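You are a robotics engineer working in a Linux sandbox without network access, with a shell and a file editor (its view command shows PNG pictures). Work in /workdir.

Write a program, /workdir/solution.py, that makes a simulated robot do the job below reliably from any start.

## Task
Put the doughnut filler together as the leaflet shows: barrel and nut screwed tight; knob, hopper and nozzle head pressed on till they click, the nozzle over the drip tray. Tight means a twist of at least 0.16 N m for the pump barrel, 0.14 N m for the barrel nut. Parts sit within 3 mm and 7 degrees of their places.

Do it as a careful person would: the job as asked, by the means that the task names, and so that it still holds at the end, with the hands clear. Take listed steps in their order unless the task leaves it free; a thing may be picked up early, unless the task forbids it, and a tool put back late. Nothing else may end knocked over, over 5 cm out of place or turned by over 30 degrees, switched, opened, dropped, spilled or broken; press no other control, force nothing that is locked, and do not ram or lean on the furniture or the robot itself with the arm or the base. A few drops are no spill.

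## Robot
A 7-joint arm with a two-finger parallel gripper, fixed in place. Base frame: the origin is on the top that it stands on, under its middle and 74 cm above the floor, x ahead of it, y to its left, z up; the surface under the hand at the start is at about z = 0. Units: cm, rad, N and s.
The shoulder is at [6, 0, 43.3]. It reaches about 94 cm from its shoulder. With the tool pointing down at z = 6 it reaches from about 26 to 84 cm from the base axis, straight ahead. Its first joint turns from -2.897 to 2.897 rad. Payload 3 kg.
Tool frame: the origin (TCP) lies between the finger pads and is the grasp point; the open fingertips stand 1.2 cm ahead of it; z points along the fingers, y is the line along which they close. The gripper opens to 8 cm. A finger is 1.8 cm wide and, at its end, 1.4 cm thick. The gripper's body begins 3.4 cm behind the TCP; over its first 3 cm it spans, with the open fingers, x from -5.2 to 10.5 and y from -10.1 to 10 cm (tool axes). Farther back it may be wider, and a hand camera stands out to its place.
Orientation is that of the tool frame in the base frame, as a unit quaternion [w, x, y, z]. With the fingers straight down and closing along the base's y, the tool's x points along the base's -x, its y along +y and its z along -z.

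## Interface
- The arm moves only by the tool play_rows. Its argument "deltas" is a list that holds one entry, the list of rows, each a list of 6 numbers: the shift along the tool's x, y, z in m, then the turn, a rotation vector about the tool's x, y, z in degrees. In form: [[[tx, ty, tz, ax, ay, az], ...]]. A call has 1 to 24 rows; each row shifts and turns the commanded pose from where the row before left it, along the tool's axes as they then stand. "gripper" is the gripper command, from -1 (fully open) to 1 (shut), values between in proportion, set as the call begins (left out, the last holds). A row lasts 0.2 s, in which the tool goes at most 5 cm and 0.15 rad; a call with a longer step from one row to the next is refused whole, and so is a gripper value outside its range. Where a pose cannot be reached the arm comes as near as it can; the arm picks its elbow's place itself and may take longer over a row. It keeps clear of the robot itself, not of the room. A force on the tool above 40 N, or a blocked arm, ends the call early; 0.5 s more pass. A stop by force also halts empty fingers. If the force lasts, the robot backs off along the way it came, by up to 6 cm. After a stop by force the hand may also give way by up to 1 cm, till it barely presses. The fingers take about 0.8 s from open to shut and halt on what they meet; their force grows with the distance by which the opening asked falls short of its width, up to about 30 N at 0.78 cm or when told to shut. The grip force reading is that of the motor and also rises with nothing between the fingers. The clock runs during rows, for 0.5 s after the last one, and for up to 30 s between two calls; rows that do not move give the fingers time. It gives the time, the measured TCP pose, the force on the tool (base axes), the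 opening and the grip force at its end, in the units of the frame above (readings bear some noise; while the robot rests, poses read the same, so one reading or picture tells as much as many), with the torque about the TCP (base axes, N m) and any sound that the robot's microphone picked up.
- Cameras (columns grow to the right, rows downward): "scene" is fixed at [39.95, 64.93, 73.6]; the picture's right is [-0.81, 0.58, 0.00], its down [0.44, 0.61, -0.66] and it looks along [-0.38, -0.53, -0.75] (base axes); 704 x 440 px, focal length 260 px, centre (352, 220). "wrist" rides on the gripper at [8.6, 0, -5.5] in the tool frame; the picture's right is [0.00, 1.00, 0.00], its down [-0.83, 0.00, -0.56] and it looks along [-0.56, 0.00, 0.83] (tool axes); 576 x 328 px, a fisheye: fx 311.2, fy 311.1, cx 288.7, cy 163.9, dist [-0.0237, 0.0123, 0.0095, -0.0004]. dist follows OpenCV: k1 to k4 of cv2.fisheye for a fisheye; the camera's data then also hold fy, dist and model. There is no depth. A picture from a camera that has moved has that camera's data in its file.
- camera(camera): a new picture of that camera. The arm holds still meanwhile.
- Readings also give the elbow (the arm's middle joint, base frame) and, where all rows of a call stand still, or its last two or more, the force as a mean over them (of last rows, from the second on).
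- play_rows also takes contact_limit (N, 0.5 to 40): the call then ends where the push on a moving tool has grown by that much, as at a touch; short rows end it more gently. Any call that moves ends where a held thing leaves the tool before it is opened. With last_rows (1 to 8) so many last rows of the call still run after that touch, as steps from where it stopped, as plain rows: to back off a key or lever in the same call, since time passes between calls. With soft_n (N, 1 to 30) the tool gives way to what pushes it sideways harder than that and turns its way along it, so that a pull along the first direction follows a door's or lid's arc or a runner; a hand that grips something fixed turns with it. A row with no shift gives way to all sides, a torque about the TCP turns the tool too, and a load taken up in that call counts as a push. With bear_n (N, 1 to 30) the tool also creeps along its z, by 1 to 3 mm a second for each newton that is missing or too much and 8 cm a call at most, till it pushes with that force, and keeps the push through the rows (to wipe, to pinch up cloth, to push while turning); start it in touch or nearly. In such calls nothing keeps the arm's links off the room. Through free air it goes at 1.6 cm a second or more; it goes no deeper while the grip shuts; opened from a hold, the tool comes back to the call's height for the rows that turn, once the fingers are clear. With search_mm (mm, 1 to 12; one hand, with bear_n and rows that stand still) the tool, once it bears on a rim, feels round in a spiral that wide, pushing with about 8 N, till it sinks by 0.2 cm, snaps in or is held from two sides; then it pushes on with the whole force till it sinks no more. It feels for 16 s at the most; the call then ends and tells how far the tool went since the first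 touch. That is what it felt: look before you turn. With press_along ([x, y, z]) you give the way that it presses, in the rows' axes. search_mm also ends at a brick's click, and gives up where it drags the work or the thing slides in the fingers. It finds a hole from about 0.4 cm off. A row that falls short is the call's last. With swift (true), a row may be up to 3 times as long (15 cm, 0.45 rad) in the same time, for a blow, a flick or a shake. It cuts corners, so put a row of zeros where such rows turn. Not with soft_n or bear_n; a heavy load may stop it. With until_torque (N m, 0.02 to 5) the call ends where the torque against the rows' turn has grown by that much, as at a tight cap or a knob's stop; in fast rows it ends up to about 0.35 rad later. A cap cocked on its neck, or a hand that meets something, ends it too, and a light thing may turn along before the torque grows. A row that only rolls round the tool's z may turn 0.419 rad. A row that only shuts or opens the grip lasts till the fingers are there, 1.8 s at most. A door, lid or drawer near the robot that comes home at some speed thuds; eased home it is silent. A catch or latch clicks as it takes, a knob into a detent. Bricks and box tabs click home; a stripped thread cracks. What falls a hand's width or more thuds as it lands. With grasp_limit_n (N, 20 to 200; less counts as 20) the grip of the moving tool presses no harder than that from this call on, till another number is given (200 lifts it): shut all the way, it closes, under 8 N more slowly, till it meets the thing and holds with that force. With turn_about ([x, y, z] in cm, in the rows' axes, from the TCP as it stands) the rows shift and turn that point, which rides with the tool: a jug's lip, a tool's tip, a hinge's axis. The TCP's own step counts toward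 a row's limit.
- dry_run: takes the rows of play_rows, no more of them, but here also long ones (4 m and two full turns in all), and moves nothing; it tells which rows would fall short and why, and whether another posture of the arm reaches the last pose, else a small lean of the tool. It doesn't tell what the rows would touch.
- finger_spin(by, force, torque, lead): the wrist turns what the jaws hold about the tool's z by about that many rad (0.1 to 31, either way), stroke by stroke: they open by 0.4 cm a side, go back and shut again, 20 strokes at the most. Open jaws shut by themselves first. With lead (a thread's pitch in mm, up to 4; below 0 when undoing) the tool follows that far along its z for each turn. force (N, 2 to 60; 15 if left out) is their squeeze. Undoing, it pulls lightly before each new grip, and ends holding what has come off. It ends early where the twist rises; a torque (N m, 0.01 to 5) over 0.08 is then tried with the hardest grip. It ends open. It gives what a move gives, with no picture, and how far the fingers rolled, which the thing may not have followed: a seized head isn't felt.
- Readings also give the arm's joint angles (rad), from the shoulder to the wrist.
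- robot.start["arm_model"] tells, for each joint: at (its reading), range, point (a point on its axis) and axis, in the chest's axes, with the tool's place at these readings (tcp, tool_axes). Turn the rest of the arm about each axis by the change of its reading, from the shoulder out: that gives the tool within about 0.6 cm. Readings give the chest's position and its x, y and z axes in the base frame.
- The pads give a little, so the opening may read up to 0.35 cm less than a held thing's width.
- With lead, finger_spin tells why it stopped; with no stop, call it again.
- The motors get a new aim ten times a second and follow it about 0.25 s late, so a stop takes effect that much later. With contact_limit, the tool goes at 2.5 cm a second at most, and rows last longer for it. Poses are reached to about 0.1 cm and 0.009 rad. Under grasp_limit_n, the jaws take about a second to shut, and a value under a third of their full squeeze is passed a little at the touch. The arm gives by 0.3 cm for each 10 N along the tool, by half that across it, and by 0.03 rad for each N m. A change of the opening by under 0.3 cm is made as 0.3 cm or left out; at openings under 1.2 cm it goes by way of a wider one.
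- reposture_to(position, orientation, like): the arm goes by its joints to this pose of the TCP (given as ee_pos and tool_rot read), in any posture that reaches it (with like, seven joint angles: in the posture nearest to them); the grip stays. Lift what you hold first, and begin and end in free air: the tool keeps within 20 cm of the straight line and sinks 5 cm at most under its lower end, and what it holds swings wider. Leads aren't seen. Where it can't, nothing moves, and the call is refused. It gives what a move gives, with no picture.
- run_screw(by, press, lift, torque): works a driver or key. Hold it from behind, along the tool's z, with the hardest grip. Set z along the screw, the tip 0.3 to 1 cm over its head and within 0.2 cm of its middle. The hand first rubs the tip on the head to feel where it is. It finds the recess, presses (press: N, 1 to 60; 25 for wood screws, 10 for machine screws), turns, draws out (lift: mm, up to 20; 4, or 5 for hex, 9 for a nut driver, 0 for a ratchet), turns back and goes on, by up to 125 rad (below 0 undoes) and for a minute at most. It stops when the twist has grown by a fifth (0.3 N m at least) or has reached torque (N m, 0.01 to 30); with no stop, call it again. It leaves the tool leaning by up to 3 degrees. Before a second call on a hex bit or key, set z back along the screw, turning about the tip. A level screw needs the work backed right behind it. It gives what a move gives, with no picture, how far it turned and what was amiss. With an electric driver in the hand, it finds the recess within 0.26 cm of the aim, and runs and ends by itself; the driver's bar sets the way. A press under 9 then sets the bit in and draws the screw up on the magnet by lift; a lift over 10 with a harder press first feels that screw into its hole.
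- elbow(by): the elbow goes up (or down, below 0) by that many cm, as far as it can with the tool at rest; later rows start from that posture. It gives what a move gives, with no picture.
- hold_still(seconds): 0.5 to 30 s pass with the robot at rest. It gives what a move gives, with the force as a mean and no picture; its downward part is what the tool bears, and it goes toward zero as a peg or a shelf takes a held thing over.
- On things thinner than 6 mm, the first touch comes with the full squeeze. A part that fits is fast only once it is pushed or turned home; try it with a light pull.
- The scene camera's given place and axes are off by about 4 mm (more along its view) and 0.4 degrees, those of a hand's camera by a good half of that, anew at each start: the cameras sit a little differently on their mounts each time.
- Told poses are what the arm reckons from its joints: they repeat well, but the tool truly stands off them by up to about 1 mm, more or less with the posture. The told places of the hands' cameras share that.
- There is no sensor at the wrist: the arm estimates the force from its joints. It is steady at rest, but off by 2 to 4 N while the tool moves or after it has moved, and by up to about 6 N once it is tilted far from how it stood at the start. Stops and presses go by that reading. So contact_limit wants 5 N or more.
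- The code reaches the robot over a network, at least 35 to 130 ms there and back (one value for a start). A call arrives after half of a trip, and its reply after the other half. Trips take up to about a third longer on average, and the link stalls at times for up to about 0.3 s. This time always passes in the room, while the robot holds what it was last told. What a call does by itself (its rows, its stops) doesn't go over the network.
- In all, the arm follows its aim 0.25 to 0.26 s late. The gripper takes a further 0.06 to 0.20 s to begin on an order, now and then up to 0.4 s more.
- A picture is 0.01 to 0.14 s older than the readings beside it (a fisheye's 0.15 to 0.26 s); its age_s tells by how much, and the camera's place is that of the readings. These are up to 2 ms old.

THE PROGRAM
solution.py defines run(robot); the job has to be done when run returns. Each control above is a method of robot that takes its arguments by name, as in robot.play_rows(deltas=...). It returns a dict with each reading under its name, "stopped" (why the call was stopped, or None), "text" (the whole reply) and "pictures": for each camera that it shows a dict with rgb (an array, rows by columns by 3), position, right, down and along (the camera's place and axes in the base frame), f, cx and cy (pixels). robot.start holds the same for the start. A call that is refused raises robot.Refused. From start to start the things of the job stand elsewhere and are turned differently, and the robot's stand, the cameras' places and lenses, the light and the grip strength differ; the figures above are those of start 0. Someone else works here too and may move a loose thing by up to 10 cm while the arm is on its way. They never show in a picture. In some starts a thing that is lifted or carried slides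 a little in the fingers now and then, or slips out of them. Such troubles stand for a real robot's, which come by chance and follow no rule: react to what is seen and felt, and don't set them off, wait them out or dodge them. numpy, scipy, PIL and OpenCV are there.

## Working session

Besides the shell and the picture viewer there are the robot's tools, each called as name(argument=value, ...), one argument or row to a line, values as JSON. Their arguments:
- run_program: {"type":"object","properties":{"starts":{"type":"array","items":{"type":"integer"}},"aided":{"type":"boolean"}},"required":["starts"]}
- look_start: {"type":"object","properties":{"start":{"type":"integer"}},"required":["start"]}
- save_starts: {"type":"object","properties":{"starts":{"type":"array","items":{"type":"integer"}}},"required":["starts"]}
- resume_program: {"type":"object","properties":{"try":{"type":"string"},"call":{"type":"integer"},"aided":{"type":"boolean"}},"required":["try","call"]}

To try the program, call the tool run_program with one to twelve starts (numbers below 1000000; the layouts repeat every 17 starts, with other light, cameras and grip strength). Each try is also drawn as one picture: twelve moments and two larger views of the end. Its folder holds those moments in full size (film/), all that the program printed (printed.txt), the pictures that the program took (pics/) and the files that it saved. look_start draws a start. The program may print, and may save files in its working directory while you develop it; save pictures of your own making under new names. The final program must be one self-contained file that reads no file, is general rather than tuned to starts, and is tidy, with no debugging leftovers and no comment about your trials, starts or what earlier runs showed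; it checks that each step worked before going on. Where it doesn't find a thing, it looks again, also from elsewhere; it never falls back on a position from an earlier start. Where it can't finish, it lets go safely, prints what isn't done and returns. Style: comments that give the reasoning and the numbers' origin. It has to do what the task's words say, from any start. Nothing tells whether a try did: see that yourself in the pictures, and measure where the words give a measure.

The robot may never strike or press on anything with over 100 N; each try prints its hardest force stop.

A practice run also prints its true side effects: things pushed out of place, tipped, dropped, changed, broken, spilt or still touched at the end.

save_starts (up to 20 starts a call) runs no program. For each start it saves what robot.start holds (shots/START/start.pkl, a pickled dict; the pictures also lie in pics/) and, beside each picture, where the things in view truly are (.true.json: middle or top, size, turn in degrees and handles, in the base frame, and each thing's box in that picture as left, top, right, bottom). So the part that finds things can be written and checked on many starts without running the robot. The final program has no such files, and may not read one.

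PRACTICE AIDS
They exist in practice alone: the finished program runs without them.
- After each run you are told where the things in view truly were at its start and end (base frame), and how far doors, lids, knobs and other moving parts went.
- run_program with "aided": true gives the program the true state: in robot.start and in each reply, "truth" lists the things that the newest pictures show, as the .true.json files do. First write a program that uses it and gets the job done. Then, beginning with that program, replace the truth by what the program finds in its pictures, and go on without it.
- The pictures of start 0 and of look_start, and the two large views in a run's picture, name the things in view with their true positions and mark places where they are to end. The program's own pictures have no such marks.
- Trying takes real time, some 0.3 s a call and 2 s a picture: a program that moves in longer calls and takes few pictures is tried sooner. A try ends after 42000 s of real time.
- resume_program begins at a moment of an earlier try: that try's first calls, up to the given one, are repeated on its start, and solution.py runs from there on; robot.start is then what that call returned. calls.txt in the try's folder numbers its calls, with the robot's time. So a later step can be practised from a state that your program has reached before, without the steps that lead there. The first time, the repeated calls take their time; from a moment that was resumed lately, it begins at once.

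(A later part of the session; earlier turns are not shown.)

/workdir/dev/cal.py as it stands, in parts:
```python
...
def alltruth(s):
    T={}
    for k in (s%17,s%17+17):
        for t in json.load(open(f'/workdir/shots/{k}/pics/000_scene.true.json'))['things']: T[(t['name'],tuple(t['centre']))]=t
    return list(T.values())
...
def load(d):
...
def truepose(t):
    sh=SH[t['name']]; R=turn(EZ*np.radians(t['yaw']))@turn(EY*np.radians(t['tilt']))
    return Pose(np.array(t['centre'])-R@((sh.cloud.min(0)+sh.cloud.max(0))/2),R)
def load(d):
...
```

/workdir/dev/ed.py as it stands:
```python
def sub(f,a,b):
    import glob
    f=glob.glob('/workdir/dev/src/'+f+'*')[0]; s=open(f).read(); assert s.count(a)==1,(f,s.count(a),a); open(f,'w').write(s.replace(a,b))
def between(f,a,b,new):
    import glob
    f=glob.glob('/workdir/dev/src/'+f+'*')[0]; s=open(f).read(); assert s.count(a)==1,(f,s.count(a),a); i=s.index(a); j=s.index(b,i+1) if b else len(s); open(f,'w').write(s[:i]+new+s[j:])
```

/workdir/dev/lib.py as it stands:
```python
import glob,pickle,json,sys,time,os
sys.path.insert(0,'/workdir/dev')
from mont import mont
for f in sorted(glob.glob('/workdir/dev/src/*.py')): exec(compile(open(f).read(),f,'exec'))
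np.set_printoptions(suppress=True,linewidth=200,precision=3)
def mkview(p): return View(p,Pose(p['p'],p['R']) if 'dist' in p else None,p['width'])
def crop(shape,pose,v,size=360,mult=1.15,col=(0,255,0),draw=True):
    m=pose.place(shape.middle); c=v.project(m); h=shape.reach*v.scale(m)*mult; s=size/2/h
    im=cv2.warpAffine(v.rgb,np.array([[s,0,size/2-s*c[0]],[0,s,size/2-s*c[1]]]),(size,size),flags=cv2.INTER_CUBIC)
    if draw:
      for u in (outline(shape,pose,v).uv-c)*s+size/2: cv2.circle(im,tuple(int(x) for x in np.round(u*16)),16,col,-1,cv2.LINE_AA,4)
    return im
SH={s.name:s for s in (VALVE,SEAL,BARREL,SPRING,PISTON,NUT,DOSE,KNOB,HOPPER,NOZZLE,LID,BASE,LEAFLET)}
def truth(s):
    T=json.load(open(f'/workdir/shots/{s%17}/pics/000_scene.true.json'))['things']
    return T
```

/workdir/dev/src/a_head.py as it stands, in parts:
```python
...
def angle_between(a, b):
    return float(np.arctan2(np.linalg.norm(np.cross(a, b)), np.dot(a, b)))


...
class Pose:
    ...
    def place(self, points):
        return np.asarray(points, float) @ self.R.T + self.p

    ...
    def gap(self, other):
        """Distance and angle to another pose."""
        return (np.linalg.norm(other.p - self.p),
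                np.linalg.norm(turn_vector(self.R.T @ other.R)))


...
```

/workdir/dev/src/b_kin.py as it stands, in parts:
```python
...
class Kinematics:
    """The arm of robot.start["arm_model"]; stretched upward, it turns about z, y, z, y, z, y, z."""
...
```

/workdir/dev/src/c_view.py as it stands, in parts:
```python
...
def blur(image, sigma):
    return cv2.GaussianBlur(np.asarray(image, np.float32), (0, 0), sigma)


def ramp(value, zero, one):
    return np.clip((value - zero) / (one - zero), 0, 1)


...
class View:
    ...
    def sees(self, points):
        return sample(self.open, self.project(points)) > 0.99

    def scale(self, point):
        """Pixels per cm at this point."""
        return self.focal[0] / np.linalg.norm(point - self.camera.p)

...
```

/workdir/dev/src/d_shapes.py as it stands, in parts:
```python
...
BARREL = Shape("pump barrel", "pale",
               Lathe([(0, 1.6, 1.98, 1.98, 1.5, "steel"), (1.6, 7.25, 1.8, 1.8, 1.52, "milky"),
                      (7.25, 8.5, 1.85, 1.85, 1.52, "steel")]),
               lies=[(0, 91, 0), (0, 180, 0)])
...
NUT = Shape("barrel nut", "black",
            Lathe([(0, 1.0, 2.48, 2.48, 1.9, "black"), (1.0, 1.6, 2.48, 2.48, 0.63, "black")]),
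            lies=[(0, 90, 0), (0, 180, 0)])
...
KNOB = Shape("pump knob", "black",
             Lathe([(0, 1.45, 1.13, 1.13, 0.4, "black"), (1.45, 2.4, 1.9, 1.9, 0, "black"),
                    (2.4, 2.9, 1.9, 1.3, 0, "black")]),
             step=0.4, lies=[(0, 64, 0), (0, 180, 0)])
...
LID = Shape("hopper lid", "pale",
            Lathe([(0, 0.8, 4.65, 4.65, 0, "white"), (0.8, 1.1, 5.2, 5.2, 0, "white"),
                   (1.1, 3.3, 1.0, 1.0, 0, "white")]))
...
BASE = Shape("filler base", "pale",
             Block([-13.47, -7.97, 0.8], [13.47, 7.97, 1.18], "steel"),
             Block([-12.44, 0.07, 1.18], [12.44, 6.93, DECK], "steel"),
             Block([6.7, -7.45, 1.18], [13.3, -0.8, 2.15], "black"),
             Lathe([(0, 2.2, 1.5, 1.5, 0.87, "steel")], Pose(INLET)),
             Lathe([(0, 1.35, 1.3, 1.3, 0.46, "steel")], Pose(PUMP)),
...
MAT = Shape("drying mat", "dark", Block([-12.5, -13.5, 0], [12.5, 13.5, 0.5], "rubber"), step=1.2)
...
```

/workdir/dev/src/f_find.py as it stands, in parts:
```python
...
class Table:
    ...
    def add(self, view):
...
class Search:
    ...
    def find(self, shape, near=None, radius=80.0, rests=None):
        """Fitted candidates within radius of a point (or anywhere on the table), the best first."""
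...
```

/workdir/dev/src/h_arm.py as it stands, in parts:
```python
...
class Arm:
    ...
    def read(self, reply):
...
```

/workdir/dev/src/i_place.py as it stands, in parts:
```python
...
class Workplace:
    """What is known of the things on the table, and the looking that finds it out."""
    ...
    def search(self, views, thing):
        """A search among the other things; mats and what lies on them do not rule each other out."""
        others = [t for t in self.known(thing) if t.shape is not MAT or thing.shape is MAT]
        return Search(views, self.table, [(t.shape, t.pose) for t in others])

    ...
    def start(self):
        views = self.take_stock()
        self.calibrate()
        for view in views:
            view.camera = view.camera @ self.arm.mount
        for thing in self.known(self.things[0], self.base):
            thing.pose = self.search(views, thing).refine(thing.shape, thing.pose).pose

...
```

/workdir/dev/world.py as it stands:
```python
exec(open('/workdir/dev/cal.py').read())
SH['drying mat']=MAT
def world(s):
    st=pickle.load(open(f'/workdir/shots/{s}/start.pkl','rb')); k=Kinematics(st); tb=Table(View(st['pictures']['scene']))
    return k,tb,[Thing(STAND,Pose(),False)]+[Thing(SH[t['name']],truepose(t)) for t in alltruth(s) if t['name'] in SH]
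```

View /workdir/start0/pics/000_scene.png

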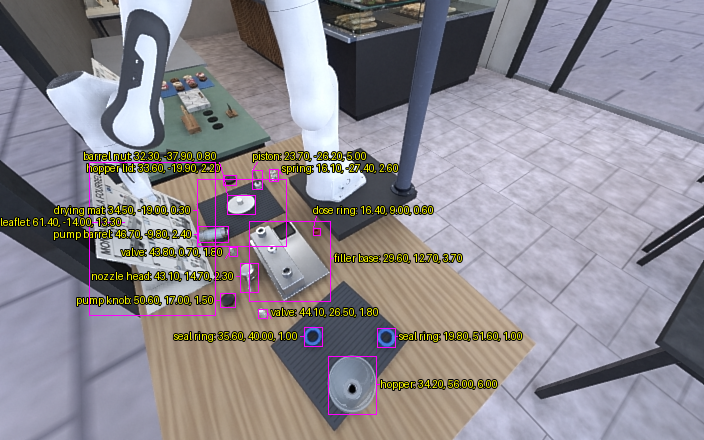

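```bash
cd /workdir && mv dev/x3.py dev/x3_blob.txt; cat dev/tfind.py; cat > /tmp/t.py <<'E'
exec(open('/workdir/dev/world.py').read())
for s in range(17):
    print(s,[(t['name'][-4:],t['centre'][2],t['tilt']) for t in alltruth(s) if t['name'] in('barrel nut','pump knob')],end='; ')
ims=[]
for d in ('012_start2','012_start16','008_start3','008_start5'):
    s=int(d.split('start')[1]); P=pickle.load(open(f'/workdir/runs/{d}/pics.pkl','rb'))
    for t in alltruth(s):
        if t['name'] in('barrel nut','pump knob') and t['centre'][2]>SH[t['name']].height/2+.3:
            c=np.array(t['centre']); V=[mkview(p) for p in P if p['tag'] in('survey','in','out')]; V=sorted([v for v in V if v.sees(c[None]+[[3,3,0],[-3,-3,0],[3,-3,0],[-3,3,0]]).all()],key=lambda v:-v.scale(c))[:1]+[mkview(p) for p in P if p['tag'].startswith(t['name'])][:1]
            for v in V:
                v.rgb=np.clip(v.rgb*2.2,0,255).astype(np.uint8); ims.append(crop(SH[t['name']],truepose(t),v,200,2.2,draw=False))
ims=ims[:10]+[0*ims[0]]*(10-len(ims))
cv2.imwrite('/workdir/a.png',np.vstack([np.hstack(ims[:5]),np.hstack(ims[5:])])[...,::-1])
E
rm -f a.png; python3 /tmp/t.py
```

```text
exec(open('/workdir/dev/lib.py').read())
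for d in sys.argv[1:]:
    s=int(d.split('start')[1]); P=pickle.load(open(d+'/pics.pkl','rb')); t0=time.time()
    vs=[mkview(p) for p in P if p['tag'] in('in','out')]; tb=Table(vs); S=Search(vs,tb,[(STAND,Pose())]); out=[]
    for sh in (LEAFLET,BASE,LID,HOPPER,BARREL,SEAL,SEAL,DOSE,NOZZLE,PISTON,NUT,KNOB,SPRING,VALVE,VALVE):
        F=S.find(sh)
        if not F: out.append(sh.name+' NONE'); continue
        f=F[0]; c=f.pose.place((sh.cloud.min(0)+sh.cloud.max(0))/2); S.score(sh,f.pose)
        T=[t for k in (0,17) for t in json.load(open(f'/workdir/shots/{s%17+k}/pics/000_scene.true.json'))['things'] if t['name']==sh.name]
        e,dt=min([(np.linalg.norm(c-t['centre']),abs(np.degrees(f.pose.tilt)-t['tilt'])) for t in T] or [(0,0)])
        m=f.pose.place(sh.middle)
        oth=max([g.score for g in F if np.linalg.norm(g.pose.place(sh.middle)-m)>4 and min([np.linalg.norm(g.pose.place(sh.middle)-t['centre']) for t in T]+[9])>4]+[0])
        alt=max([g.score for g in F if np.linalg.norm(g.pose.place(sh.middle)-m)<4 and (angle_between(g.pose.axis,f.pose.axis) if sh.round else g.pose.gap(f.pose)[1])>.5]+[0])
        out.append(f"{sh.name.split()[-1 if sh in(LID,BARREL,NUT,KNOB,BASE) else 0][:4]} {f.score*100:.0f}/{oth*100:.0f}/{alt*100:.0f}"+(f" !!e{e:.1f} t{dt:.0f}" if e>.7 or dt>8 else ''))
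        S.claim(sh,f.pose)
    print(s,(tb.half*2).round(),f'{time.time()-t0:.0f}s',' | '.join(out),flush=True)
0 [(' nut', 0.8, 0), ('knob', 1.5, 0)]; 1 [(' nut', 1.2, 11), ('knob', 1.5, 0)]; 2 [(' nut', 1.3, 0), ('knob', 2.0, 0)]; 3 [(' nut', 1.3, 0), ('knob', 1.5, 0)]; 4 [(' nut', 0.8, 0), ('knob', 2.0, 0)]; 5 [(' nut', 1.3, 0), ('knob', 1.5, 0)]; 6 [(' nut', 0.8, 0), ('knob', 1.5, 0)]; 7 [(' nut', 1.3, 0), ('knob', 1.5, 0)]; 8 [(' nut', 1.3, 0), ('knob', 1.5, 0)]; 9 [(' nut', 0.8, 0), ('knob', 1.5, 0)]; 10 [(' nut', 0.8, 0), ('knob', 1.7, 64)]; 11 [(' nut', 0.8, 0), ('knob', 1.5, 0)]; 12 [(' nut', 0.8, 0), ('knob', 1.5, 0)]; 13 [(' nut', 0.8, 0), ('knob', 1.5, 0)]; 14 [(' nut', 1.3, 0), ('knob', 1.5, 0)]; 15 [(' nut', 0.8, 0), ('knob', 2.0, 0)]; 16 [(' nut', 1.3, 0), ('knob', 1.5, 0)]; 
```

View /workdir/a.png

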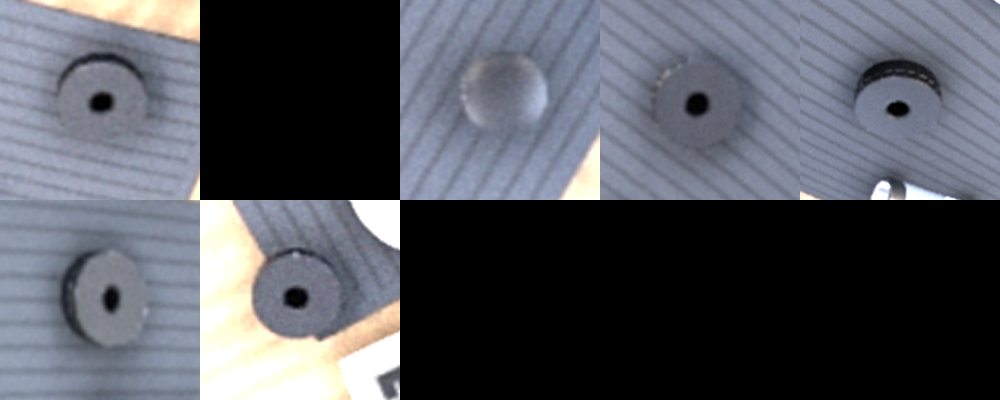

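```bash
cd /workdir && cat > /tmp/t.py <<'E'
exec(open('/workdir/dev/world.py').read())
def maps(rgb):
    red, green, blue = np.log(blur(rgb, 0.8) + 4).transpose(2, 0, 1)
    tone = np.stack([green, red - green, blue - red])
    brown = (green > 3.8) & (tone[1] > 0.03) & (tone[1] < 0.5) & (green - blue > 0.07)
    wood = np.median(tone[:, brown][:, ::7], 1)
    light, redder, bluer = tone - wood.astype(np.float32)[:, None, None]
    grey = ramp(bluer, 0.1, 0.22) * ramp(bluer, 0.95, 0.7)
    dark = grey * ramp(light, -0.22, -0.42)
    ml,mb=np.median(light[dark>.9]),np.median(bluer[dark>.9])
    cl=cv2.morphologyEx(light,cv2.MORPH_CLOSE,np.ones((5,5)))
    w=(dark>.9).astype(np.float32); b=blur(bluer*w,2.5)/(blur(w,2.5)+1e-3)
    gx,gy=cv2.Sobel(light,-1,1,0,scale=1/8),cv2.Sobel(light,-1,0,1,scale=1/8); n=np.maximum(np.hypot(gx,gy),.015); gx,gy=gx/n,gy/n
    coh=np.hypot(blur(gx*gx-gy*gy,5),blur(2*gx*gy,5))
    print(round(ml,2),round(mb,2),end='; ')
    return [dark*ramp(mb-b,.02,.08),dark*ramp(ml-cl,.25,.55),dark*ramp(coh,.4,.15)]
rows=[]
for d in ('012_start2','012_start16','008_start3','008_start5','008_start7','008_start4'):
    s=int(d.split('start')[1]); P=pickle.load(open(f'/workdir/runs/{d}/pics.pkl','rb'))
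    for t in alltruth(s):
        if t['name'] in('barrel nut','pump knob') and t['centre'][2]>SH[t['name']].height/2+.3:
            c=np.array(t['centre']); V=[mkview(p) for p in P if p['tag'] in('survey','in','out')]; V=sorted([v for v in V if v.sees(c[None]+[[3,3,0],[-3,-3,0],[3,-3,0],[-3,3,0]]).all()],key=lambda v:-v.scale(c))[:1]+[mkview(p) for p in P if p['tag'].startswith(t['name']) and s==16][:1]
            for v in V:
                M=maps(v.rgb); col=[]
                for m in [v.rgb*2.2,np.dstack(M)*255,np.dstack([M[0]]*3)*255]:
                    v.rgb=np.clip(m,0,255).astype(np.uint8); col.append(crop(SH[t['name']],truepose(t),v,130,3.5,draw=False))
                rows.append(np.vstack(col))
cv2.imwrite('/workdir/a.png',np.hstack(rows)[...,::-1])
E
rm -f a.png; python3 /tmp/t.py
```

```text
-0.68 0.47; -0.78 0.48; -0.75 0.49; -0.73 0.46; -0.76 0.49; -0.76 0.49; -0.72 0.49; -0.84 0.47; 
```

View /workdir/a.png

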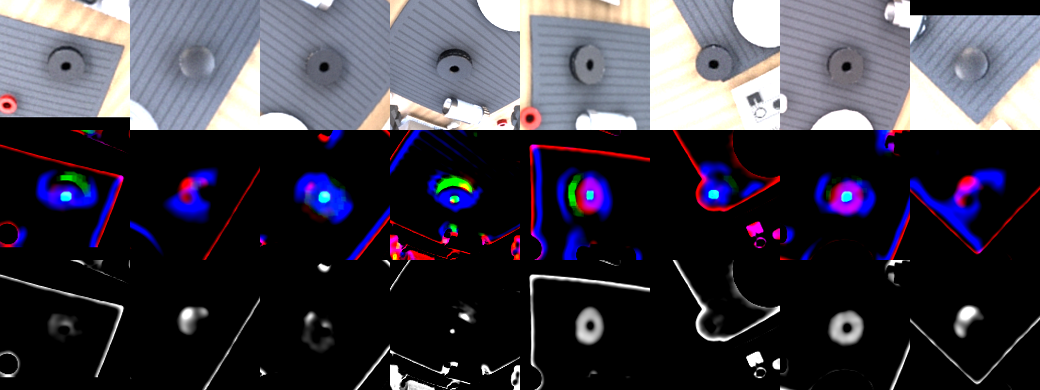

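```bash
cd /workdir && python3 - <<'E'
import sys; sys.path.insert(0,'dev')
from ed import *
between('c_','def colour_classes','class View','''def unlike_mat(dark, light, bluer):
    """How far dark pixels differ from a mat, whose shade a black part's top may well have.

    The part is less blue, or much darker at its wall and hole, and it hides the parallel ribs.
    """
    sure = dark > 0.9
    mat_light, mat_blue = np.median([light[sure], bluer[sure]], 1) if sure.mean() > 0.05 else (-0.75, 0.48)
    without_ribs = cv2.morphologyEx(light, cv2.MORPH_CLOSE, np.ones((5, 5)))
    slope = cv2.Sobel(light, -1, 1, 0, scale=1 / 8) + 1j * cv2.Sobel(light, -1, 0, 1, scale=1 / 8)
    grain = sure * (slope / np.maximum(np.abs(slope), 0.015)) ** 2      # squared: opposite slopes agree
    parallel = np.hypot(blur(grain.real, 5), blur(grain.imag, 5))
    return np.max([ramp(mat_blue - blur(bluer, 2.5), 0.02, 0.08), ramp(mat_light - without_ribs, 0.25, 0.55),
                   ramp(parallel, 0.45, 0.2)], 0)


def colour_classes(rgb):
    """How far each pixel is wood, pale, dark, black, blue or red (0 to 1).

    The table's wood is the reference, which cancels exposure and colour cast. Against it, in
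    log units, white, steel and black are 0.35 to 0.43 bluer, the mats 0.48 bluer and 0.75 darker,
    the seal rings 1.4 bluer and the dose ring 0.7 redder.
    """
    red, green, blue = np.log(blur(rgb, 0.8) + 4).transpose(2, 0, 1)
    tone = np.stack([green, red - green, blue - red])
    brown = (green > 3.8) & (tone[1] > 0.03) & (tone[1] < 0.5) & (green - blue > 0.07)
    wood = np.median(tone[:, brown][:, ::7], 1) if brown.mean() > 0.01 else np.array([5.0, 0.16, -0.34])
    light, redder, bluer = tone - wood.astype(np.float32)[:, None, None]
    grey = ramp(bluer, 0.1, 0.22) * ramp(bluer, 0.95, 0.7)
    dark = grey * ramp(light, -0.22, -0.42)
    return {"wood": ramp(np.abs(bluer), 0.2, 0.1) * ramp(np.abs(redder), 0.15, 0.08) * ramp(light, -1.0, -0.7),
            "pale": grey - dark, "dark": dark, "black": dark * unlike_mat(dark, light, bluer),
            "blue": ramp(bluer, 0.75, 1.05), "red": ramp(redder, 0.2, 0.4)}


''')
E
cat > dev/tfind.py <<'E'
exec(open('/workdir/dev/world.py').read())
class FA: pass
def wp(d):
    s=int(d.split('start')[1]); st=pickle.load(open(f'/workdir/shots/{s%17}/start.pkl','rb')); a=FA(); a.robot=FA(); a.robot.start=st; a.kinematics=Kinematics(st); a.held=None; return s,Workplace(a),pickle.load(open(d+'/pics.pkl','rb'))
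def nm(sh): return sh.name.split()[-1 if sh in(LID,BARREL,NUT,KNOB,BASE) else 0][:4]
if __name__=='__main__':
  for d in sys.argv[1:]:
    s,W,P=wp(d); t0=time.time(); out=[]
    vs=[mkview(p) for p in P[:24] if p['tag'] in('in','out','survey')]
    for v in vs: W.table.add(v)
    for th in W.things[1:]:
        sh=th.shape; S=W.search(vs,th); F=S.find(sh)
        if not F: out.append(sh.name+' NONE'); continue
        f=F[0]; c=f.pose.place((sh.cloud.min(0)+sh.cloud.max(0))/2); th.pose=f.pose
        T=[t for t in alltruth(s) if t['name']==sh.name]
        e,dt=min([(np.linalg.norm(c-t['centre']),abs(np.degrees(f.pose.tilt)-t['tilt'])) for t in T] or [(0,0)])
        m=f.pose.place(sh.middle)
        oth=max([g.score for g in F if np.linalg.norm(g.pose.place(sh.middle)-m)>4 and min([np.linalg.norm(g.pose.place(sh.middle)-t['centre']) for t in T]+[9])>4]+[0])
        alt=max([g.score for g in F if np.linalg.norm(g.pose.place(sh.middle)-m)<4 and (angle_between(g.pose.axis,f.pose.axis) if sh.round else g.pose.gap(f.pose)[1])>.5]+[0])
        if sh is not MAT and (sh in(NUT,KNOB) or e>.9 or dt>8 or oth>.6*f.score): out.append(f"{nm(sh)} {f.score*100:.0f}/{oth*100:.0f}/{alt*100:.0f}"+(f" !!e{e:.1f} t{dt:.0f}" if e>.9 or dt>8 else ''))
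    print(s,f'{time.time()-t0:.0f}s',' | '.join(out),flush=True)
E
export OMP_NUM_THREADS=1 OPENBLAS_NUM_THREADS=1; (python3 dev/tfind.py runs/008_start{0,1,2,3,4} runs/012_start16 & python3 dev/tfind.py runs/008_start{5,6,7,8} runs/012_start2; wait)
```

```text
0 15s base 73/12/0 !!e1.2 t0 | seal 96/0/0 !!e0.9 t2 | dose 94/0/65 !!e1.1 t7 | nozz 53/20/37 !!e1.2 t13 | pist 71/43/0 | nut 75/26/55 | knob 57/29/48 !!e0.9 t42 | valv 79/0/69 !!e1.0 t1 | valv 71/0/65 !!e1.0 t0
5 15s base 72/10/0 !!e1.0 t0 | seal 95/0/0 !!e1.1 t3 | dose 58/0/49 !!e1.0 t4 | nut 57/20/41 | knob 60/21/57
1 14s base 74/21/7 !!e1.0 t0 | seal 97/0/0 !!e1.0 t1 | dose 91/0/68 !!e1.0 t6 | nut 53/22/41 !!e1.0 t5 | knob 52/32/50 !!e0.9 t61 | valv 78/0/74 !!e0.9 t1
6 14s nut 75/27/55 | knob 61/28/60 !!e0.7 t40
2 13s base 75/19/9 !!e1.2 t0 | barr 57/35/53 | seal 93/0/0 !!e0.9 t1 | seal 92/0/0 !!e1.0 t3 | dose 89/0/64 !!e0.9 t1 | nozz 65/17/58 !!e0.9 t13 | nut 22/20/15 !!e11.5 t170 | knob 36/31/0 !!e103.3 t19 | valv 74/26/67 !!e1.0 t1
7 14s nut 47/23/32 | knob 59/20/56 !!e0.5 t37
3 14s barr 56/37/55 | dose 91/0/73 !!e0.8 t8 | nozz 57/13/41 !!e0.7 t10 | nut 26/19/25 !!e0.7 t156 | knob 56/20/53 !!e0.7 t37
8 14s nut 41/23/27 | knob 61/25/55 !!e0.6 t36
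2 12s base 73/20/7 !!e1.2 t0 | barr 57/31/51 !!e1.0 t1 | seal 95/0/0 !!e1.0 t1 | seal 94/0/0 !!e0.9 t1 | nozz 57/15/40 !!e1.0 t4 | pist 75/39/0 !!e1.0 t1 | nut 35/24/0 !!e0.8 t168 | knob 38/31/0 !!e103.8 t8 | spri 72/37/0 !!e1.0 t2 | valv 78/32/73 !!e0.9 t1
4 15s nut 74/41/51 | knob 28/27/0
16 10s nut 42/30/29 | knob 65/19/64 !!e0.7 t57 | valv 72/0/52 !!e0.9 t172
```

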